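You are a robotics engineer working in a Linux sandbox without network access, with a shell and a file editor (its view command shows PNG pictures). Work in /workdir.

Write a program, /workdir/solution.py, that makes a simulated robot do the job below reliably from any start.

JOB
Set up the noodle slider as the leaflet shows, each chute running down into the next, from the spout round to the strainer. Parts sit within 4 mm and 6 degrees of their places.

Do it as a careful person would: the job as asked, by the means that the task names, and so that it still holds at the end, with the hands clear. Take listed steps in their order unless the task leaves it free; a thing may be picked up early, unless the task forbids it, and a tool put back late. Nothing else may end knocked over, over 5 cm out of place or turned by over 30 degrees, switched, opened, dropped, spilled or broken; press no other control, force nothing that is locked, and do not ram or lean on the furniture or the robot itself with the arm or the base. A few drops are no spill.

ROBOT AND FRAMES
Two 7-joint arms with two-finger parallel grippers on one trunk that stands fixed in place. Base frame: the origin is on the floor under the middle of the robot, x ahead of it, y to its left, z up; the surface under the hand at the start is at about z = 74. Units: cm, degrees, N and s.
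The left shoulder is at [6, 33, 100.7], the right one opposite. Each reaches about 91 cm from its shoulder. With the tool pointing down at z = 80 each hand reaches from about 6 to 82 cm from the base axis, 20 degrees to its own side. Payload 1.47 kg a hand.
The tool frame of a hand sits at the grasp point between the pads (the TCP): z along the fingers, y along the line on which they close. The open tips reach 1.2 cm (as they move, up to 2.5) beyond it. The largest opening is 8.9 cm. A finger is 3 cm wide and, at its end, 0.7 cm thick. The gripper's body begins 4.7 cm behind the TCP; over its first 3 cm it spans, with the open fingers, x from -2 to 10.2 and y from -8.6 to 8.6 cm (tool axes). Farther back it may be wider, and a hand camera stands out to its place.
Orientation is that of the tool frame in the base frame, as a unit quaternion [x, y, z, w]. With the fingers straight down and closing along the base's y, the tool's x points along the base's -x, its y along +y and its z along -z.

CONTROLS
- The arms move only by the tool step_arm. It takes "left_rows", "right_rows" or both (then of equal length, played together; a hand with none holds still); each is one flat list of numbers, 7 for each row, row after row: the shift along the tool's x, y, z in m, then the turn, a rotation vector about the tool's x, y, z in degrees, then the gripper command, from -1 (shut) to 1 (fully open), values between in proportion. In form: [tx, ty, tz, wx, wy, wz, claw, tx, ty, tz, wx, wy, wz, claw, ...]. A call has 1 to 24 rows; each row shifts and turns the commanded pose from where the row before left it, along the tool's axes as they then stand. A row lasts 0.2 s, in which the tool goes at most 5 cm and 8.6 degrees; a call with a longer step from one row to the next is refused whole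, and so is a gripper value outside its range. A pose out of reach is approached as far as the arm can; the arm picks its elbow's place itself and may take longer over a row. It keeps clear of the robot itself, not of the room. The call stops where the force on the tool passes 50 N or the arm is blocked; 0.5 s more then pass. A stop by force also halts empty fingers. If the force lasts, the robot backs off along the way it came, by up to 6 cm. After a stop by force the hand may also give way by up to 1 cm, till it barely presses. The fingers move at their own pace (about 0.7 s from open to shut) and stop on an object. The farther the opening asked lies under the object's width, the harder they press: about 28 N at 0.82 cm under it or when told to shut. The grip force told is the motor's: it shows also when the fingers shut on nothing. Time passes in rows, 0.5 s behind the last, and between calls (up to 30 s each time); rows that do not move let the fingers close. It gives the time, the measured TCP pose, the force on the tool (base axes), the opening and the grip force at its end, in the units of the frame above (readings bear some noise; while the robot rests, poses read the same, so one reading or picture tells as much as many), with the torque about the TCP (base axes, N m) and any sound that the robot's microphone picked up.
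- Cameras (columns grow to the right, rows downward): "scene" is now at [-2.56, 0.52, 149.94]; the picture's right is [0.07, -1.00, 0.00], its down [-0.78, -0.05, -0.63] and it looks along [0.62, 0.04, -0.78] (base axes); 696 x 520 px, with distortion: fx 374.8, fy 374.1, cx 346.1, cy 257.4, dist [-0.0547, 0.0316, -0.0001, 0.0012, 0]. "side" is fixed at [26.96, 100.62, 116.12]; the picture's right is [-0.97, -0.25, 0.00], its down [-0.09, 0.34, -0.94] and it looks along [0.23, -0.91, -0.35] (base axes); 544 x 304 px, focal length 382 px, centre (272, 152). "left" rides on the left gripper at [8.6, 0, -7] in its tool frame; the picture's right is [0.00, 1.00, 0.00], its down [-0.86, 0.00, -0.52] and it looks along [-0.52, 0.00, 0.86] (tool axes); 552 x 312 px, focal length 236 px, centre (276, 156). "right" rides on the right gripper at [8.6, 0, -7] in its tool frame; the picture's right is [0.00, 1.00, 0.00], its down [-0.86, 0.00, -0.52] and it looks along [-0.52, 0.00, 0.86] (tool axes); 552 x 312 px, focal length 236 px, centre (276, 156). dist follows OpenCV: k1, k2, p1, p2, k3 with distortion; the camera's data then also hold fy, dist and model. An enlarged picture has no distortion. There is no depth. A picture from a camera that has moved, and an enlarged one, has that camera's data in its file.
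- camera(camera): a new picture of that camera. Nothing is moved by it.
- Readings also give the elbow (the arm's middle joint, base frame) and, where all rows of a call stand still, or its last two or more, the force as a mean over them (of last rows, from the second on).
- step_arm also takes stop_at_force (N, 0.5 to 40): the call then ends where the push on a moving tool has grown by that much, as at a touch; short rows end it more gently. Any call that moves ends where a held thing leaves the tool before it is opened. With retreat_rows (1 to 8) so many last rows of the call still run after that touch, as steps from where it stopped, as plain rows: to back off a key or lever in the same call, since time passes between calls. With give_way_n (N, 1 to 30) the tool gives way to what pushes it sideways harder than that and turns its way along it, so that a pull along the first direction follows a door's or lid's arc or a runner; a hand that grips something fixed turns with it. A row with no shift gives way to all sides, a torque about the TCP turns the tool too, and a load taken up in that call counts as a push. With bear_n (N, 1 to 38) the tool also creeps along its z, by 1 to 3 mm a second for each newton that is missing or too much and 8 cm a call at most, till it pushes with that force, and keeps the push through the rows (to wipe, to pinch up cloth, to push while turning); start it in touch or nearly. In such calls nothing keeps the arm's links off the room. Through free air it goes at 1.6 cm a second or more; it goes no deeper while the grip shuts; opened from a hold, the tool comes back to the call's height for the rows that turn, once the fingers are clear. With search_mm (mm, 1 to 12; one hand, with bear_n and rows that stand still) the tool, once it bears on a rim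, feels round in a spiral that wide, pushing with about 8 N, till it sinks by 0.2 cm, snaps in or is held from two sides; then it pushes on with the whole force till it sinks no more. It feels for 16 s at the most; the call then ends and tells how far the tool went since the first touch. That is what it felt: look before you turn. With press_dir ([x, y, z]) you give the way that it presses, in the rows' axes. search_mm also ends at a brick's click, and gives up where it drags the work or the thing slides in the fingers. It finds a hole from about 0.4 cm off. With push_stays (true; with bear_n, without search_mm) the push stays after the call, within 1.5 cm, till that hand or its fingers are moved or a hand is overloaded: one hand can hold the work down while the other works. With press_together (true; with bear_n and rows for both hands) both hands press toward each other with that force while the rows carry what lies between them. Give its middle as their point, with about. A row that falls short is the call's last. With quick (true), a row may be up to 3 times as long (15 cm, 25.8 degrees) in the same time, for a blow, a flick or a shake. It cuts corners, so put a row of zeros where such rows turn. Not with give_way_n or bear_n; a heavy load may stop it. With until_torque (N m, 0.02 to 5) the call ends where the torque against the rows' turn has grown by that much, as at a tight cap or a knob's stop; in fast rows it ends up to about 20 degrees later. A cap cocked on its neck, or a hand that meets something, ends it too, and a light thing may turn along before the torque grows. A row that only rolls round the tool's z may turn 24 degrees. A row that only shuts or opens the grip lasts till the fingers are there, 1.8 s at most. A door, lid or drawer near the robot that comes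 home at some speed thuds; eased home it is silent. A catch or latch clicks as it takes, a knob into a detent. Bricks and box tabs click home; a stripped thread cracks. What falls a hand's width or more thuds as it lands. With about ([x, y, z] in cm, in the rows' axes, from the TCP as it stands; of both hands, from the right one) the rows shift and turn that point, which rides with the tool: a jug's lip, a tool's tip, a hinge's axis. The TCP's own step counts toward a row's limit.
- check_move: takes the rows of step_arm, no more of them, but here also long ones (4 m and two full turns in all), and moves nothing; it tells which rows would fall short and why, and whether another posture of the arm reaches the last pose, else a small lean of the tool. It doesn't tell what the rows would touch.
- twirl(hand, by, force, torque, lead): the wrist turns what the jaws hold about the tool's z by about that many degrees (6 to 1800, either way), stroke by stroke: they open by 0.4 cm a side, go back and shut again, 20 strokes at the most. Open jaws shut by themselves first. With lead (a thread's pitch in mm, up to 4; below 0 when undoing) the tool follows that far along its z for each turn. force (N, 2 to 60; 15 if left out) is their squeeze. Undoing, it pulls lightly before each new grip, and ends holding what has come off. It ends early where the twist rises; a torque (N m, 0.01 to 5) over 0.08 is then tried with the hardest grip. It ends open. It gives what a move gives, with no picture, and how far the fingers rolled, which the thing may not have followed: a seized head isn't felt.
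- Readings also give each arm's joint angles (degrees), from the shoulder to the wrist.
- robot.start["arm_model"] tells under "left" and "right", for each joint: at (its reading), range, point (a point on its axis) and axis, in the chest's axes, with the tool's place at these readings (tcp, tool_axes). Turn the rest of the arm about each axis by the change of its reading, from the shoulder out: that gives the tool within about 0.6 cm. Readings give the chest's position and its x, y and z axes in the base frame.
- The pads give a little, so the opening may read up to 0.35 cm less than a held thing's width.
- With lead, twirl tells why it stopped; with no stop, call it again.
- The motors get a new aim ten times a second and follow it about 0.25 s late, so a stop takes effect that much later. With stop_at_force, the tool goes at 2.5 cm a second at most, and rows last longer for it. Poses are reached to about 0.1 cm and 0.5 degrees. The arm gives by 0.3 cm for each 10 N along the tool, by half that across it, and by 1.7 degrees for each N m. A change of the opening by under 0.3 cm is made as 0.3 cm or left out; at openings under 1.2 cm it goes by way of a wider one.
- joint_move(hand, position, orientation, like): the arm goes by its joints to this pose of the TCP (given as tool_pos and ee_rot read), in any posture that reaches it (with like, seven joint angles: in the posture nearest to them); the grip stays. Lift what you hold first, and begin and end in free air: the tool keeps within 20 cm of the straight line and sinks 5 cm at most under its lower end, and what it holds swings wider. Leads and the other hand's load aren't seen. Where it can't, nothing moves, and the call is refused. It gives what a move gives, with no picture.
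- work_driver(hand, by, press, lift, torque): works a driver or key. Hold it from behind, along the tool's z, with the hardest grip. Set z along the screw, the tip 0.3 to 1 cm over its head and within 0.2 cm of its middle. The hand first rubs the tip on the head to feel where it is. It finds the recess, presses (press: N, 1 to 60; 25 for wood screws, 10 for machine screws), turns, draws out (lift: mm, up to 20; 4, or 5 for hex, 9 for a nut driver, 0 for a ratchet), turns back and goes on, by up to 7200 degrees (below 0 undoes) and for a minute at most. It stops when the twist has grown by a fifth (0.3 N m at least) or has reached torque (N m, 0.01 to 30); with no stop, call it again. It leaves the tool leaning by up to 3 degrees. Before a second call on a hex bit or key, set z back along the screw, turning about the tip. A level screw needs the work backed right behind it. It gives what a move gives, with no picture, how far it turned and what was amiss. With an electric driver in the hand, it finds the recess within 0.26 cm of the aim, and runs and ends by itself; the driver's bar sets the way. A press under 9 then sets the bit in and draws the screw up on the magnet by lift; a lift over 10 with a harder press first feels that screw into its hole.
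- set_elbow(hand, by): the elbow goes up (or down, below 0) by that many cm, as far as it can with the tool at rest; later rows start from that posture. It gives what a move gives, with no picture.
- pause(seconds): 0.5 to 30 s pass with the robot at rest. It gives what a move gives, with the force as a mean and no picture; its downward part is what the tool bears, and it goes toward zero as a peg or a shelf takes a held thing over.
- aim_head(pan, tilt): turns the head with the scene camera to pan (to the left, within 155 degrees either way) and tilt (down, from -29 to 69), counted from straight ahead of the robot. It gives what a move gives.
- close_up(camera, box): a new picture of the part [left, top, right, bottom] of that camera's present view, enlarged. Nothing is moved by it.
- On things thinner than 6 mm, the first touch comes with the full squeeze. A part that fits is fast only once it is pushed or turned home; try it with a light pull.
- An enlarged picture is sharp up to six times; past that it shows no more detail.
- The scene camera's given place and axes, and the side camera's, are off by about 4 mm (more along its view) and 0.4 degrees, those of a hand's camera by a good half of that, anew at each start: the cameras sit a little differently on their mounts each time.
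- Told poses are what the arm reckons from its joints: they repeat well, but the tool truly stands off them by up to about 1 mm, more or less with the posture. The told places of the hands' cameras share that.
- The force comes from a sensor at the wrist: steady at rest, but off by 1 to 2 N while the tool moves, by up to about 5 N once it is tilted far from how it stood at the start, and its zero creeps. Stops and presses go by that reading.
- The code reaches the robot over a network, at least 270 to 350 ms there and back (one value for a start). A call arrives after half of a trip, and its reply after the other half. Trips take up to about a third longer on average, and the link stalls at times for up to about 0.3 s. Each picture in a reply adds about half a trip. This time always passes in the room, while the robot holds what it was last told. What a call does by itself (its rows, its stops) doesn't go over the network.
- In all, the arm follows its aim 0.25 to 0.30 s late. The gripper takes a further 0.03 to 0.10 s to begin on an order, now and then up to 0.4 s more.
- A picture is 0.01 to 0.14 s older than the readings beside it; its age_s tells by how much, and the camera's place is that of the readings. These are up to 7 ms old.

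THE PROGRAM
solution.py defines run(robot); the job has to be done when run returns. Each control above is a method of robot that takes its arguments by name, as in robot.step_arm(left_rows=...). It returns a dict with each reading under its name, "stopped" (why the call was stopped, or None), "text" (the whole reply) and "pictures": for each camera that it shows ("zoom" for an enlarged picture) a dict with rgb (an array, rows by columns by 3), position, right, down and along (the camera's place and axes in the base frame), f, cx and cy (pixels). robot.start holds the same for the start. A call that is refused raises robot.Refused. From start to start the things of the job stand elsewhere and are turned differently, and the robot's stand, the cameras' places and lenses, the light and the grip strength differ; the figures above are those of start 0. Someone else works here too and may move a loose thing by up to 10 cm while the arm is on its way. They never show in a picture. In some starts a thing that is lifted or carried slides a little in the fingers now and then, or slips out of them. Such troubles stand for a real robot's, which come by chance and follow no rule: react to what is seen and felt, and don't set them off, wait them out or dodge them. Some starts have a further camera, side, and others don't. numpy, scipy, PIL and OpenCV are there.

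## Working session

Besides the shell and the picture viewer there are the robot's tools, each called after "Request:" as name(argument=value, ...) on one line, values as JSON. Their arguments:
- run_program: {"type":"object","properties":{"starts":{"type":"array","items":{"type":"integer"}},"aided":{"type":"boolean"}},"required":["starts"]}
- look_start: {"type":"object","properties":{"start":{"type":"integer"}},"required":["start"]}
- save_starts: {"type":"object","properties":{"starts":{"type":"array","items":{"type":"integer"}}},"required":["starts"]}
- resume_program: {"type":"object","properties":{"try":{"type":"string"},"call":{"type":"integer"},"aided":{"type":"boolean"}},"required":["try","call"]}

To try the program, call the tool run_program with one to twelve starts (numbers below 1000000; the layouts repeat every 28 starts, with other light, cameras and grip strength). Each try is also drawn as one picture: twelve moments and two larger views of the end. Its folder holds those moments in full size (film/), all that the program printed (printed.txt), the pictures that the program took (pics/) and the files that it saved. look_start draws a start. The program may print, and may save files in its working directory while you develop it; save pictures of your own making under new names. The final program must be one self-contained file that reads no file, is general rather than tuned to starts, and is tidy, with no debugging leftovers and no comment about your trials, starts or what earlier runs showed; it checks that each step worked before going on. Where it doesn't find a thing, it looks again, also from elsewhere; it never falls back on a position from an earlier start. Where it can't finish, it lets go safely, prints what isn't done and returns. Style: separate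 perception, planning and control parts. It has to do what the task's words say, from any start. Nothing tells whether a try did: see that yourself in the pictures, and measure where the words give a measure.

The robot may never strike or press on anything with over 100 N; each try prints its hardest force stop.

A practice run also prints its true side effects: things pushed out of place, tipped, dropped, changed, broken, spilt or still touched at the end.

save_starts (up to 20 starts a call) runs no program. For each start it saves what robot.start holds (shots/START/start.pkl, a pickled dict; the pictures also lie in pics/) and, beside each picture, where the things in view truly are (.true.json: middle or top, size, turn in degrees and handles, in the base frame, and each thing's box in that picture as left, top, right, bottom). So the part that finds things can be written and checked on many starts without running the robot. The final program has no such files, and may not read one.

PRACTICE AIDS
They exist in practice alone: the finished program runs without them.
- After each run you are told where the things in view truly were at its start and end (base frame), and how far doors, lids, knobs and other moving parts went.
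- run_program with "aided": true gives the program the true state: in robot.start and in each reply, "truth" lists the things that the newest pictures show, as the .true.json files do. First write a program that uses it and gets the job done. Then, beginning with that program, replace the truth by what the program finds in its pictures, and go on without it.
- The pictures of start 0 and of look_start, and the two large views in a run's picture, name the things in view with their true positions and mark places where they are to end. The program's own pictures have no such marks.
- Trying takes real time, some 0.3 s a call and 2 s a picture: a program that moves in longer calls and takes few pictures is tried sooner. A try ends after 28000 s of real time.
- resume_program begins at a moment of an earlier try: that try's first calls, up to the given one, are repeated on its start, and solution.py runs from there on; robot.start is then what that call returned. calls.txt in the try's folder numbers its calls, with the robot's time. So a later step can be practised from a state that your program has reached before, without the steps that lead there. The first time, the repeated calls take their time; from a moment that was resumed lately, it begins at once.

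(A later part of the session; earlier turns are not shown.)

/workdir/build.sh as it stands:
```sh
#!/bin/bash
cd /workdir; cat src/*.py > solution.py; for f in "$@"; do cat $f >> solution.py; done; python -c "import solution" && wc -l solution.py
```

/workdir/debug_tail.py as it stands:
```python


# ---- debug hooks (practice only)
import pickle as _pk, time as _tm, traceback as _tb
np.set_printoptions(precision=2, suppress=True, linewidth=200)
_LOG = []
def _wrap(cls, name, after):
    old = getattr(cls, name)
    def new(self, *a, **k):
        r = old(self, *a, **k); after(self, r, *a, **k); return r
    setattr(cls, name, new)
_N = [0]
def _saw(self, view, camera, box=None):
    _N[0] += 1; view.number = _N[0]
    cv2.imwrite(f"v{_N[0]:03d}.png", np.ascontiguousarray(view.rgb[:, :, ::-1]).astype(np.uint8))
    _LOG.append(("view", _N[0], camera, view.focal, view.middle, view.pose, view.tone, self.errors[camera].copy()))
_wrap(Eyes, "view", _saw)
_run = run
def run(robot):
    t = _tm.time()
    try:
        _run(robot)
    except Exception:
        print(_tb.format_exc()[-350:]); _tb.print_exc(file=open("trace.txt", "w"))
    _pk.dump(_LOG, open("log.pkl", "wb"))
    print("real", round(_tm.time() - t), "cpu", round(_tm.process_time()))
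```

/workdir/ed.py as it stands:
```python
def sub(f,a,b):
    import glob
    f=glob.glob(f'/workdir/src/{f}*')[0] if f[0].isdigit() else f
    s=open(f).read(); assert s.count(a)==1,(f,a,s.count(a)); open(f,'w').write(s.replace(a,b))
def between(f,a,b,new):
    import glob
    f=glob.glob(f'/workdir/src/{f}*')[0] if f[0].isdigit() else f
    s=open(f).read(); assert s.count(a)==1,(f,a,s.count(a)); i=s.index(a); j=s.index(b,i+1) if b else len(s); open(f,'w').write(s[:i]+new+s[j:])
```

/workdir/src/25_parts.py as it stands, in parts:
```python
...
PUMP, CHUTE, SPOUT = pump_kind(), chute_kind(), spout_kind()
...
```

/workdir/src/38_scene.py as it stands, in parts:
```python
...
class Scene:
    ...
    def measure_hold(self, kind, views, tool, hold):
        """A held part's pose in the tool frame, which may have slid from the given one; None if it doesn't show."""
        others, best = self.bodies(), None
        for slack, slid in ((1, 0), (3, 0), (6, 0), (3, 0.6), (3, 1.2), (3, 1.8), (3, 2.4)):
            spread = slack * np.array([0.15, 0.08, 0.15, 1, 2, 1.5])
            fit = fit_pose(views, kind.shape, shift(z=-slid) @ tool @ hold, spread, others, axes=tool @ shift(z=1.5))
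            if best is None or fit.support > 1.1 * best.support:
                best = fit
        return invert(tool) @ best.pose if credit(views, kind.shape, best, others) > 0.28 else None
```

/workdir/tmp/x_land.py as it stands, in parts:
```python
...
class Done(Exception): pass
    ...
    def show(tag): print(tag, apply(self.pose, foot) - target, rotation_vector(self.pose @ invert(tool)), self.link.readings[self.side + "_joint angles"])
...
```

```bash
cd /workdir && python - <<'E'
from ed import *
sub('38','''            spread = slack * np.array([0.15, 0.08, 0.15, 1, 2, 1.5])
''','''            spread = np.maximum(slack * np.array([0.15, 0.08, 0.15, 1, 2, 1.5]), (0, 0, 0, 4 * (kind is CHUTE), 0, 0))
''')
sub('38','''        """A held part's pose in the tool frame, which may have slid from the given one; None if it doesn't show."""''',
'''        """A held part's pose in the tool frame; None if it doesn't show. It may have slid from the given one,
        and a chute rolls easily between the pads."""''')
E
awk '/^== pump/,/^== shortest/' runs/039_start63/detail.txt | cut -c1-200; grep -n -B6 -A12 "isn't where" runs/039_start60/detail.txt | cut -c1-200
```

```text
== pump call 160 t 322.2
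   jump call 161 J [43  4 10 85 -1 91  0] model J7 -0 elbow off 0
   seat v [45, 46] q 0.81 f 0.69 s 0.39 c -1.00 d[-0.04  0.07  0.17] r[ 0.  -0.1  0.2]
   measure v [47] q 1.00 f 1.00 s 0.56 c 1.00 d[-0.06  0.04  0.07] r[-0.3 -0.4  0. ]
   plan right cost 0.0 gap 1.80 w 4.40 slant 0 set by right J [57 36  9 86 -6 60 78] model J7 74 elbow off 2
   measure v [48] q 1.00 f 1.00 s 0.55 c 1.00 d[0.03 0.01 0.09] r[ 0.1  0.3 -0.2]
   opening 0.00 -> 4.4 F [-0.5, -0.2, -0.2] call 172
   set in at [38.83 10.64 76.1 ] call 173
   hold v [49] q 1.00 f 0.98 s 0.55 c 1.00 d[ 0.02  0.01 -0.13] r[-0.1 -0.3  0.2]
   hold v [50] q 0.97 f 0.93 s 0.53 c 0.97 d[-0.    0.   -0.01] r[ 0.1 -0.   0.1]
   poke False 0.73 aim [0. 0.] touch [ 2.5  -2.85] <0.6 [ 0.07 -0.03  0.06] a0.2 -1.0 -1.1 1.7 5.4 -1.3
   hold v [51] q 0.85 f 0.62 s 0.48 c 0.85 d[ 0.02 -0.    0.01] r[-0.1 -0.1  0. ]
   poke False 0.70 aim [-0.02  0.02] touch [1.77 2.87] <0.3 [-0.03  0.04 -0.08] a0.2 -1.0 -1.0 2.3 -1.0
   poke False 0.77 aim [-0.04 -0.02] touch [2.65 2.01] <0.3 [ 0.02 -0.03 -0.01] a0.2 -0.9 -1.1 1.9 5.4 -1.1
   poke False 0.75 aim [-0.08 -0.02] touch [2.59 1.83] <0.3 [ 0.03  0.03 -0.02] a0.2 -1.1 -0.8 1.6 5.8 -1.0
   poke False 0.71 aim [-0.06 -0.08] touch [ 2.61 -0.99] <0.3 [ 0.01 -0.   -0.05] a0.2 -1.1 -0.9 2.5 -0.8
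   poke False 0.73 aim [-0.12  0.  ] touch [2.63 2.53] <0.3 [0.02 0.01 0.01] a0.2 -0.7 -0.8 0.9 5.3 -1.1
   poke False 0.73 aim [-0.1  -0.08] touch [2.4  1.35] <0.3 [-0.02  0.01  0.02] a0.2 -0.7 -0.9 0.7 4.9 -1.0
   hold v [52] q 0.86 f 0.64 s 0.48 c 0.86 d[ 0.01 -0.    0.  ] r[-0.  -0.1 -0. ]
   poke False 0.76 aim [0. 0.] touch [1.97 2.64] <0.6 [-0.05 -0.01  0.02] a0.6 -0.8 -0.9 2.2 6.2 -0.8
   poke False 0.72 aim [-0.02 -0.02] touch [ 2.58 -2.55] <0.6 [0.   0.04 0.01] a0.2 -0.8 -0.6 2.7 -0.8
   poke False 0.76 aim [-0.04  0.02] touch [2.61 1.72] <0.6 [ 0.05 -0.02  0.03] a0.2 -0.6 -0.7 2.0 6.2 -0.9
   poke False 0.75 aim [-0.08 -0.02] touch [2.11 2.  ] <0.6 [-0.03  0.01 -0.01] a0.3 -0.8 -0.5 2.2 5.9 -0.9
   poke False 0.74 aim [-0.06 -0.08] touch [1.69 1.2 ] <0.6 [-0.03  0.01 -0.05] a0.2 -0.9 -0.6 1.7 5.8 -0.7
   poke False 0.70 aim [-0.14  0.  ] touch [1.9  3.08] <0.6 [ 0.   -0.03 -0.04] a0.2 -0.8 -0.6 2.6 -0.8
   hold v [53] q 0.86 f 0.65 s 0.48 c 0.86 d[0.01 0.   0.  ] r[ 0.1 -0.2 -0. ]
   poke False 0.71 aim [0. 0.] touch [ 2.12 -0.73] <0.7 [-0.01 -0.03 -0.01] a0.1 -0.6 -0.8 2.7 -0.6
   poke False 0.76 aim [-0.04  0.  ] touch [1.58 2.77] <0.7 [-0.06 -0.06  0.05] a0.1 -0.7 -0.6 0.5 5.7 -0.6
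   poke False 0.73 aim [-0.04 -0.04] touch [2.2  2.51] <0.7 [-0.04 -0.01 -0.01] a0.1 -0.6 -0.7 1.7 6.0 -0.8
   poke False 0.69 aim [-0.1  0. ] touch [2.74 2.58] <0.7 [ 0.03 -0.01 -0.03] a0.1 -0.9 -0.6 2.2 -0.9
   poke False 0.74 aim [-0.06 -0.08] touch [2.72 2.02] <0.7 [-0.03 -0.02  0.03] a0.1 -0.6 -0.5 0.5 5.1 -0.8
   poke False 0.68 aim [-0.12 -0.06] touch [0.01 0.47] <0.7 [-0.02  0.01 -0.07] a0.1 -0.5 -0.8 2.9 -0.6
   hold v [54] q 0.86 f 0.65 s 0.47 c 0.86 d[0.01 0.01 0.  ] r[ 0.1 -0.2 -0.1]
   poke False 0.69 aim [-0.16 -0.06] touch [-1.61 -4.04] <0.6 [-0.    0.02 -0.03] a0.2 -0.7 -0.8 2.4 -0.7
   poke False 0.68 aim [-0.18  0.04] touch [ 0.01 -0.72] <0.6 [-0.01 -0.02  0.04] a0.2 -0.7 -0.8 2.7 -0.5
   poke False 0.70 aim [-0.1  -0.12] touch [-1.38 -0.6 ] <0.6 [-0.03  0.02 -0.  ] a0.2 -0.8 -0.5 3.2 -0.8
   poke False 0.67 aim [-0.06 -0.12] touch [0.3  2.26] <0.6 [ 0.02  0.02 -0.03] a0.2 -0.7 -0.5 2.4 -0.8
   poke True 0.00 aim [-0.06 -0.18] touch [-0.15 -0.2 ] <0.6 [-0.    0.01 -0.03] a0.2 -0.8 -0.6 -0.6 -0.6 -0.7 0.2 3.5 9.0 12.2 3.1
   hold v [55] q 0.90 f 0.78 s 0.45 c 0.90 d[-0.01  0.    0.02] r[ 0.   0.1 -0.1]
   opening 6.00 -> 5.96 F [-0.5, -0.2, 0.2] call 372
   left at J [ 44  20  10 106  -4  55  55] model J7 52 elbow off 1
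   measure v [56] q 0.95 f 0.90 s 0.40 c 0.95 d[-0.05 -0.02 -0.11] r[-0.2 -0.3  0. ]
   SITS True [-0.06 -0.01 -0.11] [-0.2 -0.3  0. ]
   survey v 57 lost [] changed []
== shortest pillar call 382 t 708.7
55-   left at J [ 18 -11  10 144   3  47  26] model J7 28 elbow off 1
56-   measure v [52] q 0.96 f 0.89 s 0.41 c 0.96 d[ 0.01 -0.07 -0.12] r[-0.8 -0.1  0.4]
57-   SITS True [ 0.   -0.04 -0.12] [-0.8 -0.1  0.4]
58-   survey v 53 lost [] changed []
59-== shortest pillar call 201 t 401.4
60-   seat v [57, 58] q 0.69 f 0.08 s 0.46 c -1.00 d[ 0.07 -0.24 -0.02] r[-0.  -0.1  0. ]
61:   !! call 206 the seat for the shortest pillar isn't where it should be
62-   opening 2.43 -> 2.43 F [-0.2, -0.1, -0.6] call 207
63-   survey v 59 lost [] changed []
64-== shortest pillar call 215 t 428.9
65-   seat v [63, 64] q 0.64 f 0.32 s 0.32 c -1.00 d[ 0.04  0.02 -0.07] r[-0.1 -0.1 -0. ]
66-   measure v [65] q 0.90 f 0.85 s 0.38 c 0.90 d[0.05 0.08 0.02] r[-0.2 -0.   3.2]
67-   measure v [66] q 0.89 f 0.86 s 0.41 c 0.89 d[-0.01 -0.   -0.02] r[ 0.2 -0.  -0.1]
68-   plan left cost 0.0 gap 1.80 w 2.20 slant 0 set by left J [ 26  29 -10  97   6  55  61] model J7 65 elbow off 2
69-   measure v [67] q 0.76 f 0.67 s 0.26 c 0.76 d[-0.03 -0.05 -0.07] r[ 0.1 -0.2 -0.5]
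70-   opening 0.00 -> 2.19 F [-0.2, -0.2, -0.5] call 228
71-   set in at [38.92 -0.71 74.55] call 229
72-   hold v [68] q 0.58 f 0.44 s 0.21 c 0.58 d[ 0.02 -0.04  0.03] r[0.1 0.3 0.4]
73-   hold v [69] q 0.46 f 0.40 s 0.15 c 0.46 d[-0.01 -0.02  0.01] r[-0.2  0.2  0.2]
```

```bash
cd /workdir && sed -n 1,58p runs/039_start60/detail.txt | cut -c1-200; for s in 57 59 60 61 63 65 66 67 68 69; do echo "-- $s"; cat runs/039_start$s/printed.txt | cut -c1-150; done
```

```text
   survey v 1 lost [] changed [('base', 45.3, 4.6, 76.7, -90, 0), ('carton', 78.4, -50.6, 78.7, 88, 0), ('leaflet', 77.7, 7.6, 87.3, -93, 0), ('pillar ho', 58.7, 37.0, 75.0, 88, 0), ('chute', 58.3, -2
   jump call 10 J [37  3 11 86 -1 90  1] model J7 0 elbow off 0
('scene', array([-0.19, -0.08,  0.54]), array([-0.05, -0.05, -0.3 ])) ('left', array([ 0.06, -0.03,  0.34]), array([ 0.14, -0.05,  0.03])) ('right', array([0.  , 0.25, 0.  ]), array([0.15, 0.21, 0.09]
   survey v 15 lost [] changed [('carton', 78.8, -50.0, 78.6, 88, 0), ('leaflet', 77.4, 8.2, 87.3, -93, 0), ('pillar ho', 58.4, 37.1, 75.0, 89, 0), ('chute', 58.5, -23.3, 76.4, -118, 0), ('chute', 46.
== dipping cup call 45 t 111.2
   seat v [19, 20] q 0.76 f 0.70 s 0.36 c -1.00 d[ 0.05  0.06 -0.07] r[ 0.  0. -0.]
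   measure v [21] q 0.86 f 0.73 s 0.33 c 0.86 d[-0.02  0.02 -0.03] r[-0.3 -0.5 -0.2]
   plan left cost 0.0 gap 1.80 w 5.50 slant 1 set by left J [ -4   3 -14 131   1  46 -81] model J7 -80 elbow off 0
   measure v [22] q 0.77 f 0.69 s 0.28 c 0.77 d[-0.03  0.01  0.02] r[ 0.1  0.1 -0.1]
   opening 0.00 -> 5.4 F [0.4, -0.5, -0.5] call 57
   set in at [51.09 15.49 75.96] call 58
   hold v [23] q 0.73 f 0.57 s 0.24 c 0.73 d[-0.12 -0.01  0.08] r[0.1 0.3 0. ]
   hold v [24] q 0.52 f 0.41 s 0.18 c 0.52 d[-0.01 -0.01  0.01] r[-0.   0.1  0.2]
   poke False 0.47 aim [0. 0.] touch [ 0.99 -0.67] <1.2 [ 0.04 -0.01 -0.02] a0.2 -0.6 -0.4 3.7 -0.8
   hold v [25] q 0.42 f 0.32 s 0.16 c 0.42 d[ 0.01 -0.03  0.01] r[-0.2 -0.  -0. ]
   poke True 0.00 aim [-0.03  0.03] touch [ 2.11 -0.38] <1.2 [ 0.04 -0.    0.02] a0.3 -0.7 -0.3 -1.1 2.0 8.2 11.9 2.3
   hold v [26] q 0.54 f 0.40 s 0.18 c 0.54 d[-0.06  0.01  0.01] r[-0.2  0.5 -0.1]
   opening 7.00 -> 7.05 F [0.3, -0.3, -0.4] call 83
   left at J [ 14   8   8 121  -2  51 -37] model J7 -38 elbow off 0
   measure v [27] q 0.67 f 0.59 s 0.21 c 0.67 d[-0.02  0.11 -0.02] r[ 0.2  0.  -0.1]
   SITS True [-0.02  0.1  -0.02] [ 0.2  0.  -0.1]
   survey v 28 lost [] changed []
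== strainer call 92 t 201.3
   seat v [32, 33] q 0.79 f 0.65 s 0.37 c -1.00 d[-0.01 -0.04 -0.08] r[ 0.  -0.1 -0.2]
   measure v [34] q 0.99 f 0.98 s 0.40 c 0.99 d[ 0.1  -0.03 -0.09] r[-0.5  0.4  0.3]
   plan left cost 0.2 gap 1.80 w 5.50 slant 1 set by left J [ -9 -18 -28 153 -12  44  20] model J7 11 elbow off 4
   measure v [35] q 0.92 f 0.88 s 0.37 c 0.92 d[-0.05 -0.04 -0.09] r[-0.1 -0.2 -0.4]
   opening 0.00 -> 5.51 F [0.2, -0.1, 1.9] call 104
   set in at [39.08  7.98 75.88] call 105
   hold v [36] q 0.85 f 0.70 s 0.37 c 0.85 d[ 0.04 -0.06 -0.01] r[0.2 0.5 0.4]
   hold v [37] q 0.48 f 0.19 s 0.21 c 0.38 d[ 0.05 -0.01  0.04] r[-0.2 -0.3  0. ]
   poke True 0.00 aim [0. 0.] touch [ 1.28 -1.6 ] <0.6 [-0.1   0.03  0.04] a0.4 -0.8 -0.9 -0.7 0.0 6.5 11.5 -0.1
   hold v [38] q 0.32 f 0.25 s 0.17 c 0.32 d[0.04 0.07 0.13] r[-0.1  0.5 -0.2]
   opening 7.11 -> 7.16 F [-1.2, -0.2, -4.1] call 124
   left at J [ 20  -4  17 137   1  46  81] model J7 82 elbow off 1
   measure v [39] q 0.42 f 0.35 s 0.15 c 0.42 d[-0.13 -0.08  0.1 ] r[-0.3  0.3 -0.1]
   SITS True [-0.13 -0.07  0.1 ] [-0.3  0.3 -0.1]
   survey v 40 lost [] changed []
== pump call 133 t 282.9
   seat v [44, 45] q 0.65 f 0.41 s 0.31 c -1.00 d[-0.2  -0.06  0.05] r[ 0.  -0.1  0.5]
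   measure v [46] q 0.95 f 0.86 s 0.54 c 0.95 d[ 0.01  0.02 -0.16] r[-0.1 -0.2 -0.7]
   plan left cost 0.2 gap 1.80 w 4.40 slant 0 set by left J [  6  -9  -2 146  -1  42  35] model J7 34 elbow off 0
   measure v [47] q 0.99 f 0.98 s 0.57 c 0.99 d[-0.03 -0.01  0.04] r[-0.2  0.3 -0.1]
   opening 0.00 -> 4.4 F [0.2, -0.5, -0.4] call 145
   set in at [38.82 15.36 75.94] call 146
   hold v [48] q 0.96 f 0.92 s 0.50 c 0.96 d[ 0.01 -0.07  0.05] r[-0.1  0.2 -0.6]
   hold v [49] q 0.97 f 0.95 s 0.56 c 0.97 d[-0.    0.   -0.02] r[ 0.1 -0.7  0.1]
   poke False 0.84 aim [0. 0.] touch [2.28 1.66] <0.1 [ 0.01 -0.04  0.01] a0.4 -1.4 -1.3 2.7 -1.2
   hold v [50] q 0.85 f 0.64 s 0.51 c 0.85 d[0.02 0.   0.01] r[-0.  -0.1 -0. ]
   poke False 0.85 aim [-0.02 -0.02] touch [-0.38 -2.5 ] <0.3 [ 0.04  0.04 -0.01] a0.4 -1.2 -0.4 3.1 -1.7
   poke False 0.86 aim [-0.04  0.04] touch [2.88 0.75] <0.3 [ 0.03 -0.07  0.05] a0.1 -1.4 -1.3 2.9 -1.5
   poke True 0.00 aim [-0.08  0.04] touch [ 3.28 -0.92] <0.3 [-0.02 -0.03  0.01] a0.1 -1.7 -1.8 -1.7 -1.3 -1.6 4.1 8.9 -0.3
   hold v [51] q 0.91 f 0.83 s 0.49 c 0.91 d[-0.02  0.    0.  ] r[0.  0.2 0. ]
   opening 5.40 -> 5.37 F [0.0, -0.3, -0.4] call 192
   left at J [ 18 -11  10 144   3  47  26] model J7 28 elbow off 1
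   measure v [52] q 0.96 f 0.89 s 0.41 c 0.96 d[ 0.01 -0.07 -0.12] r[-0.8 -0.1  0.4]
   SITS True [ 0.   -0.04 -0.12] [-0.8 -0.1  0.4]
   survey v 53 lost [] changed []
-- 57
The noodle slider is set up.
real 2822 cpu 117
-- 59
The noodle slider is set up.
real 2509 cpu 111
-- 60
At the shortest pillar: the seat for the shortest pillar isn't where it should be.
At the spout: the spout slipped out of the fingers.
The noodle slider is set up.
real 3124 cpu 137
-- 61
The noodle slider is set up.
real 2588 cpu 110
-- 63
The noodle slider is set up.
real 3504 cpu 127
-- 65
The noodle slider is set up.
real 2518 cpu 111
-- 66
The noodle slider is set up.
real 2556 cpu 116
-- 67
At the short pillar: the short pillar slipped out of the fingers.
The noodle slider is set up.
real 3028 cpu 146
-- 68
At the strainer: the strainer is no longer between the fingers.
The noodle slider is set up.
real 2766 cpu 120
-- 69
The noodle slider is set up.
real 2645 cpu 114
```

```bash
cd /workdir && ./build.sh && ./py tmp/lint.py; rm -rf src_040; cp -r src src_040; ./build.sh debug_tail.py dbg_a.py; df -h /workdir | tail -1
```

```text
2267 solution.py
once: ['run']
triple blanks []
single blank before top-level []
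long Counter({120: 35}) 2268
2388 solution.py
/dev/vda        252G   12G   70G  15% /
```

Request:
run_program(starts=[62,84,85,86,87,88,89,91,92,93,94,95])

```text
start 62: the program ran to its end; ended at 1408 s after 755 calls; force stops 0; side effects: none; picture: runs/040_start62/film.png
truly, at the start (base frame, cm): shortest pillar middle [36.0, 47.0, 76.8], turned -120.0 degrees; noodle chute middle [29.1, -35.4, 76.4], turned -77.0 degrees; short pillar middle [57.2, 40.6, 79.7], turned -88.0 degrees; noodle chute middle [49.1, -27.5, 76.4], turned -129.0 degrees; tall pillar middle [57.7, 24.4, 82.0], turned -88.0 degrees; noodle chute middle [62.2, -4.2, 76.4], turned -92.0 degrees; tallest pillar middle [57.4, 35.2, 84.2], turned -88.0 degrees; noodle chute middle [60.2, -29.9, 76.4], turned -96.0 degrees; water pump middle [60.9, 10.6, 76.0], turned -4.0 degrees; noodle strainer middle [28.8, 32.0, 75.6], turned 79.0 degrees; dipping cup middle [29.7, 20.7, 76.8], turned -74.0 degrees; riser pipe middle [57.1, 46.0, 85.0], turned -88.0 degrees; water spout middle [27.5, 3.0, 76.1], turned 34.0 degrees; pillar holder middle [57.4, 35.2, 75.0], turned -88.0 degrees; slider base middle [45.3, 0.0, 76.6], turned -90.0 degrees
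truly, at the end (base frame, cm): shortest pillar middle [39.0, -5.5, 77.5], turned -90.0 degrees; noodle chute middle [44.5, 3.0, 94.9], turned 0.0 degrees; short pillar middle [47.5, -11.0, 79.7], turned -90.0 degrees; noodle chute middle [47.5, -11.0, 85.9], turned 180.0 degrees; tall pillar middle [53.0, -2.5, 82.0], turned -90.0 degrees; noodle chute middle [53.0, -2.5, 90.4], turned -90.0 degrees; tallest pillar middle [44.5, 3.0, 84.2], turned -90.0 degrees; noodle chute middle [39.0, -5.5, 81.4], turned 90.0 degrees; water pump middle [38.9, 10.7, 78.0], turned 0.0 degrees; noodle strainer middle [39.0, 3.1, 77.7], turned 92.0 degrees; dipping cup middle [51.0, 10.7, 78.8], turned -72.0 degrees; riser pipe middle [38.9, 10.3, 89.0], turned -90.0 degrees; water spout middle [38.8, 6.1, 99.8], turned -90.0 degrees
At the strainer: the strainer doesn't sit right.
At the chute on the shortest pillar: the chute isn't where it should be.
The noodle slider is set up.
real 2263 cpu 126

start 84: the program ran to its end; ended at 1301 s after 707 calls; force stops 0; side effects: none; picture: runs/040_start84/film.png
truly, at the start (base frame, cm): shortest pillar middle [55.2, 44.8, 76.8], turned -165.0 degrees; noodle chute middle [34.5, -12.0, 76.4], turned 83.0 degrees; short pillar middle [64.3, 37.5, 79.7], turned -98.0 degrees; noodle chute middle [40.3, -30.0, 76.4], turned -123.0 degrees; tall pillar middle [62.2, 21.5, 82.0], turned -98.0 degrees; noodle chute middle [52.7, -25.5, 76.4], turned 93.0 degrees; tallest pillar middle [63.6, 32.2, 84.2], turned -98.0 degrees; noodle chute middle [68.7, -17.2, 76.4], turned -95.0 degrees; water pump middle [41.1, 25.1, 76.0], turned -110.0 degrees; noodle strainer middle [52.9, 52.9, 75.6], turned -105.0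 degrees; dipping cup middle [52.3, 25.0, 76.8], turned 96.0 degrees; riser pipe middle [65.0, 42.9, 85.0], turned -98.0 degrees; water spout middle [36.3, 35.9, 76.1], turned -113.0 degrees; slider base middle [50.3, 0.0, 76.6], turned -90.0 degrees; pillar holder middle [63.6, 32.2, 75.0], turned -98.0 degrees; slider leaflet middle [84.7, -6.5, 87.3], turned -95.0 degrees
truly, at the end (base frame, cm): shortest pillar middle [43.9, -5.6, 77.5], turned -180.0 degrees; noodle chute middle [43.9, -5.5, 81.4], turned 90.0 degrees; short pillar middle [52.5, -11.0, 79.7], turned -180.0 degrees; noodle chute middle [57.9, -2.4, 90.4], turned -90.0 degrees; tall pillar middle [57.9, -2.5, 82.0], turned -90.0 degrees; noodle chute middle [52.5, -11.0, 85.9], turned 180.0 degrees; tallest pillar middle [49.4, 3.0, 84.2], turned -90.0 degrees; noodle chute middle [49.4, 3.0, 94.9], turned 0.0 degrees; water pump middle [43.8, 10.5, 78.0], turned -90.0 degrees; noodle strainer middle [43.9, 3.0, 77.6], turned -104.0 degrees; dipping cup middle [55.8, 10.6, 78.8], turned 95.0 degrees; riser pipe middle [43.8, 10.1, 89.0], turned -90.0 degrees; water spout middle [43.8, 6.0, 99.8], turned -90.0 degrees
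At the spout: the spout is no longer between the fingers.
The noodle slider is set up.
real 2062 cpu 118

start 85: the program ran to its end; ended at 1389 s after 696 calls; force stops 0; side effects: none; picture: runs/040_start85/film.png
truly, at the start (base frame, cm): shortest pillar middle [70.6, 27.0, 76.8], turned 72.0 degrees; noodle chute middle [26.0, -36.0, 76.4], turned 91.0 degrees; short pillar middle [54.0, 27.0, 79.7], turned -93.0 degrees; noodle chute middle [36.5, -41.3, 76.4], turned -93.0 degrees; tall pillar middle [53.0, 10.9, 82.0], turned -93.0 degrees; noodle chute middle [49.9, -41.4, 76.4], turned -83.0 degrees; tallest pillar middle [53.7, 21.7, 84.2], turned -93.0 degrees; noodle chute middle [66.5, -36.1, 76.4], turned 105.0 degrees; water pump middle [49.3, 42.0, 76.0], turned 174.0 degrees; noodle strainer middle [43.4, 19.3, 75.6], turned -64.0 degrees; dipping cup middle [28.8, -8.1, 76.8], turned 40.0 degrees; riser pipe middle [54.3, 32.4, 85.0], turned -93.0 degrees; water spout middle [34.9, 22.3, 76.1], turned 106.0 degrees; pillar holder middle [53.7, 21.7, 75.0], turned -93.0 degrees; slider base middle [45.3, -10.0, 76.6], turned -90.0 degrees; slider leaflet middle [71.4, -0.1, 87.3], turned -92.0 degrees
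truly, at the end (base frame, cm): shortest pillar middle [38.9, -15.4, 77.5], turned 0.0 degrees; noodle chute middle [47.4, -21.0, 85.9], turned 180.0 degrees; short pillar middle [47.4, -21.0, 79.7], turned 180.0 degrees; noodle chute middle [53.0, -12.5, 90.4], turned -90.0 degrees; tall pillar middle [53.0, -12.5, 82.0], turned -90.0 degrees; noodle chute middle [44.5, -7.0, 94.9], turned 0.0 degrees; tallest pillar middle [44.5, -7.0, 84.2], turned -90.0 degrees; noodle chute middle [39.0, -15.4, 81.4], turned 90.0 degrees; water pump middle [38.9, 0.7, 78.0], turned 180.0 degrees; noodle strainer middle [39.0, -6.8, 77.6], turned -72.0 degrees; dipping cup middle [51.0, 0.6, 78.8], turned 41.0 degrees; riser pipe middle [38.9, 0.3, 89.0], turned -90.0 degrees; water spout middle [38.9, -3.9, 99.8], turned -90.0 degrees
The noodle slider is set up.
real 2281 cpu 123

start 86: the program ran to its end; ended at 1378 s after 735 calls; force stops 0; side effects: none; picture: runs/040_start86/film.png
truly, at the start (base frame, cm): shortest pillar middle [48.3, 39.4, 76.8], turned 115.0 degrees; noodle chute middle [32.8, 0.8, 76.4], turned -99.0 degrees; short pillar middle [59.5, 36.9, 79.7], turned -90.0 degrees; noodle chute middle [35.6, -34.9, 76.4], turned 60.0 degrees; tall pillar middle [59.5, 20.7, 82.0], turned -90.0 degrees; noodle chute middle [53.8, -27.4, 76.4], turned -92.0 degrees; tallest pillar middle [59.5, 31.5, 84.2], turned -90.0 degrees; noodle chute middle [64.9, -37.5, 76.4], turned 84.0 degrees; water pump middle [71.7, 32.4, 76.0], turned -8.0 degrees; noodle strainer middle [43.5, 25.4, 75.6], turned -66.0 degrees; dipping cup middle [76.8, 41.9, 76.8], turned -23.0 degrees; riser pipe middle [59.5, 42.3, 85.0], turned -90.0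 degrees; water spout middle [32.6, 13.6, 76.1], turned 23.0 degrees; slider base middle [50.3, 0.0, 76.6], turned -90.0 degrees; slider leaflet middle [78.8, 2.3, 87.3], turned -101.0 degrees; pillar holder middle [59.5, 31.5, 75.0], turned -90.0 degrees
truly, at the end (base frame, cm): shortest pillar middle [43.9, -5.4, 77.5], turned 90.0 degrees; noodle chute middle [52.4, -11.0, 85.9], turned -180.0 degrees; short pillar middle [52.4, -11.0, 79.7], turned 180.0 degrees; noodle chute middle [49.4, 3.1, 94.9], turned 0.0 degrees; tall pillar middle [57.9, -2.5, 82.0], turned -90.0 degrees; noodle chute middle [57.9, -2.5, 90.4], turned -90.0 degrees; tallest pillar middle [49.4, 3.0, 84.2], turned -90.0 degrees; noodle chute middle [43.9, -5.4, 81.4], turned 90.0 degrees; water pump middle [44.0, 10.6, 78.0], turned 0.0 degrees; noodle strainer middle [44.0, 3.1, 77.6], turned -79.0 degrees; dipping cup middle [56.0, 10.6, 78.8], turned -24.0 degrees; riser pipe middle [44.1, 10.3, 89.0], turned -90.0 degrees; water spout middle [44.2, 6.1, 99.8], turned -90.0 degrees
At the strainer: the strainer is no longer between the fingers.
The noodle slider is set up.
real 2280 cpu 129

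start 87: the program ran to its end; ended at 1207 s after 660 calls; force stops 0; side effects: none; picture: runs/040_start87/film.png
truly, at the start (base frame, cm): shortest pillar middle [27.1, 18.4, 76.8], turned -3.0 degrees; noodle chute middle [28.2, -12.1, 76.4], turned 108.0 degrees; short pillar middle [57.5, 34.3, 79.7], turned -102.0 degrees; noodle chute middle [38.1, -31.2, 76.4], turned -99.0 degrees; tall pillar middle [54.0, 18.4, 82.0], turned -102.0 degrees; noodle chute middle [54.1, -30.6, 76.4], turned 69.0 degrees; tallest pillar middle [56.4, 29.0, 84.2], turned -102.0 degrees; noodle chute middle [60.4, -2.7, 76.4], turned -88.0 degrees; water pump middle [44.2, 30.9, 76.0], turned 113.0 degrees; noodle strainer middle [26.5, 10.8, 75.6], turned -152.0 degrees; dipping cup middle [34.4, 32.0, 76.8], turned 171.0 degrees; riser pipe middle [58.7, 39.5, 85.0], turned -102.0 degrees; water spout middle [39.2, 45.0, 76.1], turned -25.0 degrees; pillar holder middle [56.4, 29.0, 75.0], turned -102.0 degrees; slider base middle [45.3, -5.0, 76.6], turned -90.0 degrees
truly, at the end (base frame, cm): shortest pillar middle [39.0, -10.5, 77.5], turned 0.0 degrees; noodle chute middle [39.0, -10.5, 81.4], turned 90.0 degrees; short pillar middle [47.5, -16.0, 79.7], turned 180.0 degrees; noodle chute middle [47.5, -16.0, 85.9], turned 180.0 degrees; tall pillar middle [53.0, -7.5, 82.0], turned -90.0 degrees; noodle chute middle [44.5, -2.0, 94.9], turned 0.0 degrees; tallest pillar middle [44.5, -2.0, 84.2], turned -90.0 degrees; noodle chute middle [53.1, -7.5, 90.4], turned -90.0 degrees; water pump middle [39.0, 5.5, 78.0], turned 90.0 degrees; noodle strainer middle [39.0, -1.9, 77.6], turned -151.0 degrees; dipping cup middle [51.1,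 5.6, 78.8], turned 169.0 degrees; riser pipe middle [39.0, 5.1, 89.0], turned -90.0 degrees; water spout middle [38.9, 1.0, 99.8], turned -90.0 degrees
The noodle slider is set up.
real 1981 cpu 117

start 88: the program ran to its end; ended at 1318 s after 712 calls; force stops 0; side effects: none; picture: runs/040_start88/film.png
truly, at the start (base frame, cm): shortest pillar middle [61.9, 16.0, 76.8], turned 48.0 degrees; noodle chute middle [34.1, -16.6, 76.4], turned 18.0 degrees; short pillar middle [58.5, 42.7, 79.7], turned -91.0 degrees; noodle chute middle [39.1, -30.5, 76.4], turned -101.0 degrees; tall pillar middle [58.1, 26.5, 82.0], turned -91.0 degrees; noodle chute middle [46.5, -24.0, 76.4], turned 88.0 degrees; tallest pillar middle [58.4, 37.3, 84.2], turned -91.0 degrees; noodle chute middle [58.5, -23.2, 76.4], turned -118.0 degrees; water pump middle [43.0, 30.5, 76.0], turned -150.0 degrees; noodle strainer middle [32.6, 52.7, 75.6], turned -179.0 degrees; dipping cup middle [48.3, 46.6, 76.8], turned -20.0 degrees; riser pipe middle [58.7, 48.1, 85.0], turned -91.0 degrees; water spout middle [25.3, 22.3, 76.1], turned -96.0 degrees; slider base middle [45.3, 5.0, 76.6], turned -90.0 degrees; pillar holder middle [58.4, 37.3, 75.0], turned -91.0 degrees; slider leaflet middle [77.2, 8.4, 87.3], turned -93.0 degrees
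truly, at the end (base frame, cm): shortest pillar middle [38.9, -0.5, 77.5], turned 90.0 degrees; noodle chute middle [38.9, -0.5, 81.4], turned 91.0 degrees; short pillar middle [47.4, -6.0, 79.7], turned -90.0 degrees; noodle chute middle [52.9, 2.6, 90.4], turned -89.0 degrees; tall pillar middle [52.9, 2.6, 82.0], turned -90.0 degrees; noodle chute middle [44.4, 8.0, 94.9], turned 0.0 degrees; tallest pillar middle [44.4, 8.0, 84.2], turned -90.0 degrees; noodle chute middle [47.4, -5.9, 85.9], turned -180.0 degrees; water pump middle [38.8, 15.6, 78.0], turned -180.0 degrees; noodle strainer middle [38.9, 8.1, 77.6], turned -172.0 degrees; dipping cup middle [50.8, 15.6, 78.8], turned -18.0 degrees; riser pipe middle [38.8, 15.2, 89.0], turned -90.0 degrees; water spout middle [38.8, 11.0, 99.8], turned -90.0 degrees
The noodle slider is set up.
real 2189 cpu 117

start 89: the program ran to its end; ended at 1716 s after 948 calls; force stops 0; side effects: none; picture: runs/040_start89/film.png
truly, at the start (base frame, cm): shortest pillar middle [47.8, 30.5, 76.8], turned 24.0 degrees; noodle chute middle [36.7, -30.5, 76.4], turned 90.0 degrees; short pillar middle [64.6, 39.2, 79.7], turned -82.0 degrees; noodle chute middle [43.6, -26.7, 76.4], turned -93.0 degrees; tall pillar middle [66.8, 23.1, 82.0], turned -82.0 degrees; noodle chute middle [51.2, -26.1, 76.4], turned 89.0 degrees; tallest pillar middle [65.4, 33.8, 84.2], turned -82.0 degrees; noodle chute middle [62.2, -32.0, 76.4], turned -107.0 degrees; water pump middle [30.2, 8.5, 76.0], turned 35.0 degrees; noodle strainer middle [48.6, 22.4, 75.6], turned -14.0 degrees; dipping cup middle [48.5, 39.5, 76.8], turned -81.0 degrees; riser pipe middle [63.9, 44.5, 85.0], turned -82.0 degrees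; water spout middle [33.5, 36.6, 76.1], turned -172.0 degrees; slider base middle [50.3, 0.0, 76.6], turned -90.0 degrees; pillar holder middle [65.4, 33.8, 75.0], turned -82.0 degrees; slider leaflet middle [81.5, -3.1, 87.3], turned -92.0 degrees
truly, at the end (base frame, cm): shortest pillar middle [44.0, -5.6, 77.5], turned 0.0 degrees; noodle chute middle [49.4, 2.9, 94.9], turned 0.0 degrees; short pillar middle [52.5, -11.0, 79.7], turned 180.0 degrees; noodle chute middle [58.0, -2.5, 90.4], turned -90.0 degrees; tall pillar middle [58.0, -2.5, 82.0], turned -90.0 degrees; noodle chute middle [52.5, -11.0, 85.9], turned -180.0 degrees; tallest pillar middle [49.4, 3.0, 84.2], turned -90.0 degrees; noodle chute middle [44.0, -5.6, 81.4], turned 90.0 degrees; water pump middle [44.0, 10.5, 78.0], turned 0.0 degrees; noodle strainer middle [44.0, 3.0, 77.6], turned -13.0 degrees; dipping cup middle [56.0, 10.6, 78.8], turned -77.0 degrees; riser pipe middle [44.0, 10.1, 89.0], turned -90.0 degrees; water spout middle [44.0, 5.9, 99.8], turned -90.0 degrees
At the riser pipe: the riser pipe slipped out of the fingers.
The noodle slider is set up.
real 3057 cpu 156

start 91: the program ran to its end; ended at 1339 s after 726 calls; force stops 0; side effects: none; picture: runs/040_start91/film.png
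truly, at the start (base frame, cm): shortest pillar middle [70.4, 44.8, 76.8], turned 82.0 degrees; noodle chute middle [27.8, -33.5, 76.4], turned 85.0 degrees; short pillar middle [52.8, 39.8, 79.7], turned -90.0 degrees; noodle chute middle [40.3, -32.7, 76.4], turned -103.0 degrees; tall pillar middle [52.8, 23.6, 82.0], turned -90.0 degrees; noodle chute middle [52.0, -25.2, 76.4], turned -96.0 degrees; tallest pillar middle [52.8, 34.4, 84.2], turned -90.0 degrees; noodle chute middle [56.6, -40.9, 76.4], turned 6.0 degrees; water pump middle [33.6, 22.4, 76.0], turned -10.0 degrees; noodle strainer middle [69.0, 24.2, 75.6], turned -80.0 degrees; dipping cup middle [42.8, 41.7, 76.8], turned -72.0 degrees; riser pipe middle [52.8, 45.2, 85.0], turned -90.0 degrees; water spout middle [27.7, 15.0, 76.1], turned 171.0 degrees; pillar holder middle [52.8, 34.4, 75.0], turned -90.0 degrees; slider base middle [45.3, 0.0, 76.6], turned -90.0 degrees; slider leaflet middle [74.3, -7.5, 87.3], turned -108.0 degrees
truly, at the end (base frame, cm): shortest pillar middle [38.9, -5.6, 77.5], turned 90.0 degrees; noodle chute middle [39.0, -5.6, 81.4], turned 90.0 degrees; short pillar middle [47.5, -11.0, 79.7], turned -89.0 degrees; noodle chute middle [52.9, -2.5, 90.4], turned -89.0 degrees; tall pillar middle [52.9, -2.5, 82.0], turned -90.0 degrees; noodle chute middle [47.5, -11.0, 85.9], turned -179.0 degrees; tallest pillar middle [44.4, 2.9, 84.2], turned -90.0 degrees; noodle chute middle [44.4, 2.9, 94.9], turned 1.0 degrees; water pump middle [38.8, 10.5, 78.0], turned 1.0 degrees; noodle strainer middle [38.9, 3.0, 77.6], turned -79.0 degrees; dipping cup middle [50.8, 10.6, 78.8], turned -76.0 degrees; riser pipe middle [38.8, 10.1, 89.0], turned -89.0 degrees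; water spout middle [38.9, 5.9, 99.8], turned -89.0 degrees
The noodle slider is set up.
real 2199 cpu 122

start 92: the program ran to its end; ended at 1333 s after 709 calls; force stops 0; side effects: none; picture: runs/040_start92/film.png
truly, at the start (base frame, cm): shortest pillar middle [66.5, -8.2, 76.8], turned -163.0 degrees; noodle chute middle [33.5, -14.1, 76.4], turned -75.0 degrees; short pillar middle [50.6, 42.7, 79.7], turned -99.0 degrees; noodle chute middle [42.4, -29.4, 76.4], turned -90.0 degrees; tall pillar middle [48.2, 26.7, 82.0], turned -99.0 degrees; noodle chute middle [51.1, -24.8, 76.4], turned 75.0 degrees; tallest pillar middle [49.8, 37.4, 84.2], turned -99.0 degrees; noodle chute middle [64.1, -20.4, 76.4], turned -116.0 degrees; water pump middle [66.8, 13.2, 76.0], turned -64.0 degrees; noodle strainer middle [64.8, 56.8, 75.6], turned -132.0 degrees; dipping cup middle [38.1, 39.4, 76.8], turned -22.0 degrees; riser pipe middle [51.5, 48.1, 85.0], turned -99.0 degrees; water spout middle [34.5, 22.5, 76.1], turned 103.0 degrees; slider base middle [50.3, 5.0, 76.6], turned -90.0 degrees; pillar holder middle [49.8, 37.4, 75.0], turned -99.0 degrees
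truly, at the end (base frame, cm): shortest pillar middle [44.0, -0.5, 77.5], turned -180.0 degrees; noodle chute middle [58.0, 2.5, 90.4], turned -90.0 degrees; short pillar middle [52.5, -6.0, 79.7], turned -90.0 degrees; noodle chute middle [49.5, 8.0, 94.9], turned 0.0 degrees; tall pillar middle [58.0, 2.5, 82.0], turned -90.0 degrees; noodle chute middle [44.0, -0.5, 81.4], turned 90.0 degrees; tallest pillar middle [49.5, 8.0, 84.2], turned -90.0 degrees; noodle chute middle [52.5, -6.0, 85.9], turned -179.0 degrees; water pump middle [43.9, 15.5, 78.0], turned -90.0 degrees; noodle strainer middle [44.0, 8.1, 77.7], turned -132.0 degrees; dipping cup middle [56.1, 15.6, 78.8], turned -18.0 degrees; riser pipe middle [43.9, 15.1, 89.0], turned -90.0 degrees; water spout middle [44.0, 11.0, 99.8], turned -90.0 degrees; pillar holder middle [49.8, 37.4, 75.0], turned -99.0 degrees
At the strainer: the strainer doesn't sit right.
At the spout: the spout isn't where it should be.
The noodle slider is set up.
real 2160 cpu 123

start 93: the program ran to its end; ended at 1586 s after 856 calls; force stops 0; side effects: none; picture: runs/040_start93/film.png
truly, at the start (base frame, cm): shortest pillar middle [59.2, 18.7, 76.8], turned 160.0 degrees; noodle chute middle [36.5, -27.9, 76.4], turned 84.0 degrees; short pillar middle [62.1, 40.8, 79.7], turned -87.0 degrees; noodle chute middle [46.9, -25.6, 76.4], turned -100.0 degrees; tall pillar middle [63.0, 24.6, 82.0], turned -87.0 degrees; noodle chute middle [55.2, -30.9, 76.4], turned 93.0 degrees; tallest pillar middle [62.4, 35.4, 84.2], turned -87.0 degrees; noodle chute middle [70.6, -31.7, 76.4], turned 71.0 degrees; water pump middle [36.1, -0.4, 76.0], turned 16.0 degrees; noodle strainer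 middle [41.3, 42.6, 75.6], turned -132.0 degrees; dipping cup middle [43.7, 26.6, 76.8], turned -172.0 degrees; riser pipe middle [61.9, 46.2, 85.0], turned -87.0 degrees; water spout middle [38.6, 12.6, 76.1], turned -89.0 degrees; slider base middle [55.3, 0.0, 76.6], turned -90.0 degrees
truly, at the end (base frame, cm): shortest pillar middle [49.1, -5.6, 77.5], turned -180.0 degrees; noodle chute middle [49.1, -5.6, 81.4], turned 90.0 degrees; short pillar middle [57.6, -11.0, 79.7], turned -180.0 degrees; noodle chute middle [63.1, -2.5, 90.4], turned -90.0 degrees; tall pillar middle [63.1, -2.5, 82.0], turned -90.0 degrees; noodle chute middle [57.6, -11.0, 85.9], turned -180.0 degrees; tallest pillar middle [54.5, 3.0, 84.2], turned -90.0 degrees; noodle chute middle [54.6, 3.0, 94.9], turned 0.0 degrees; water pump middle [49.1, 10.6, 78.0], turned 0.0 degrees; noodle strainer middle [49.0, 3.1, 77.6], turned -131.0 degrees; dipping cup middle [61.1, 10.6, 78.8], turned -167.0 degrees; riser pipe middle [49.1, 10.2, 89.0], turned -90.0 degrees; water spout middle [49.1, 6.0, 99.8], turned -90.0 degrees
The noodle slider is set up.
real 2648 cpu 123

start 94: the program ran to its end; ended at 1465 s after 778 calls; force stops 0; side effects: none; picture: runs/040_start94/film.png
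truly, at the start (base frame, cm): shortest pillar middle [26.5, 25.5, 76.8], turned -56.0 degrees; noodle chute middle [24.6, -37.7, 76.4], turned 86.0 degrees; short pillar middle [55.4, 30.8, 79.7], turned -93.0 degrees; noodle chute middle [32.3, -35.5, 76.4], turned -94.0 degrees; tall pillar middle [54.6, 14.6, 82.0], turned -93.0 degrees; noodle chute middle [49.6, -34.4, 76.4], turned 95.0 degrees; tallest pillar middle [55.1, 25.4, 84.2], turned -93.0 degrees; noodle chute middle [56.2, -30.0, 76.4], turned 88.0 degrees; water pump middle [73.3, 20.9, 76.0], turned 81.0 degrees; noodle strainer middle [28.1, 11.2, 75.6], turned -91.0 degrees; dipping cup middle [45.7, 49.9, 76.8], turned -105.0 degrees; riser pipe middle [55.7, 36.2, 85.0], turned -93.0 degrees; water spout middle [39.3, 23.1, 76.1], turned -65.0 degrees; slider base middle [45.3, -5.0, 76.6], turned -90.0 degrees; slider leaflet middle [78.6, -8.8, 87.3], turned -91.0 degrees; pillar holder middle [55.1, 25.4, 75.0], turned -93.0 degrees
truly, at the end (base frame, cm): shortest pillar middle [38.9, -10.7, 77.5], turned -89.0 degrees; noodle chute middle [38.9, -10.7, 81.4], turned 91.0 degrees; short pillar middle [47.4, -16.1, 79.7], turned -179.0 degrees; noodle chute middle [47.4, -16.0, 85.9], turned -180.0 degrees; tall pillar middle [52.9, -7.5, 82.0], turned -89.0 degrees; noodle chute middle [44.3, -2.1, 94.9], turned 0.0 degrees; tallest pillar middle [44.3, -2.1, 84.2], turned -90.0 degrees; noodle chute middle [52.8, -7.5, 90.4], turned -89.0 degrees; water pump middle [38.8, 5.4, 78.0], turned 91.0 degrees; noodle strainer middle [38.8, -2.1, 77.6], turned -90.0 degrees; dipping cup middle [50.7, 5.5, 78.8], turned -107.0 degrees; riser pipe middle [38.7, 5.0, 89.0], turned -89.0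 degrees; water spout middle [38.7, 0.8, 99.8], turned -89.0 degrees
The noodle slider is set up.
real 2402 cpu 124

start 95: the program ran to its end; ended at 1331 s after 690 calls; force stops 0; side effects: none; picture: runs/040_start95/film.png
truly, at the start (base frame, cm): shortest pillar middle [53.0, 21.0, 76.8], turned 84.0 degrees; noodle chute middle [39.2, -41.3, 76.4], turned -68.0 degrees; short pillar middle [69.5, 29.7, 79.7], turned -89.0 degrees; noodle chute middle [48.7, -43.4, 76.4], turned -84.0 degrees; tall pillar middle [69.7, 13.5, 82.0], turned -89.0 degrees; noodle chute middle [57.6, -36.3, 76.4], turned 97.0 degrees; tallest pillar middle [69.6, 24.3, 84.2], turned -89.0 degrees; noodle chute middle [68.9, -40.8, 76.4], turned 89.0 degrees; water pump middle [58.9, 33.5, 76.0], turned -41.0 degrees; noodle strainer middle [70.9, 2.5, 75.6], turned -3.0 degrees; dipping cup middle [40.9, 24.7, 76.8], turned 105.0 degrees; riser pipe middle [69.4, 35.1, 85.0], turned -89.0 degrees; water spout middle [48.9, 15.1, 76.1], turned -3.0 degrees; slider base middle [55.3, -10.0, 76.6], turned -90.0 degrees; pillar holder middle [69.6, 24.3, 75.0], turned -89.0 degrees
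truly, at the end (base frame, cm): shortest pillar middle [49.0, -15.6, 77.5], turned 90.0 degrees; noodle chute middle [63.0, -12.5, 90.4], turned -90.0 degrees; short pillar middle [57.5, -21.1, 79.7], turned -180.0 degrees; noodle chute middle [54.5, -7.1, 94.9], turned 0.0 degrees; tall pillar middle [63.0, -12.5, 82.0], turned -90.0 degrees; noodle chute middle [57.6, -21.1, 85.9], turned -180.0 degrees; tallest pillar middle [54.5, -7.1, 84.2], turned -90.0 degrees; noodle chute middle [49.0, -15.6, 81.4], turned 90.0 degrees; water pump middle [49.0, 0.5, 78.0], turned 0.0 degrees; noodle strainer middle [49.0, -6.9, 77.6], turned 19.0 degrees; dipping cup middle [61.0, 0.5, 78.8], turned 104.0 degrees; riser pipe middle [49.0, 0.1, 89.0], turned -90.0 degrees; water spout middle [49.0, -4.1, 99.8], turned -90.0 degrees
The noodle slider is set up.
real 2193 cpu 111
```

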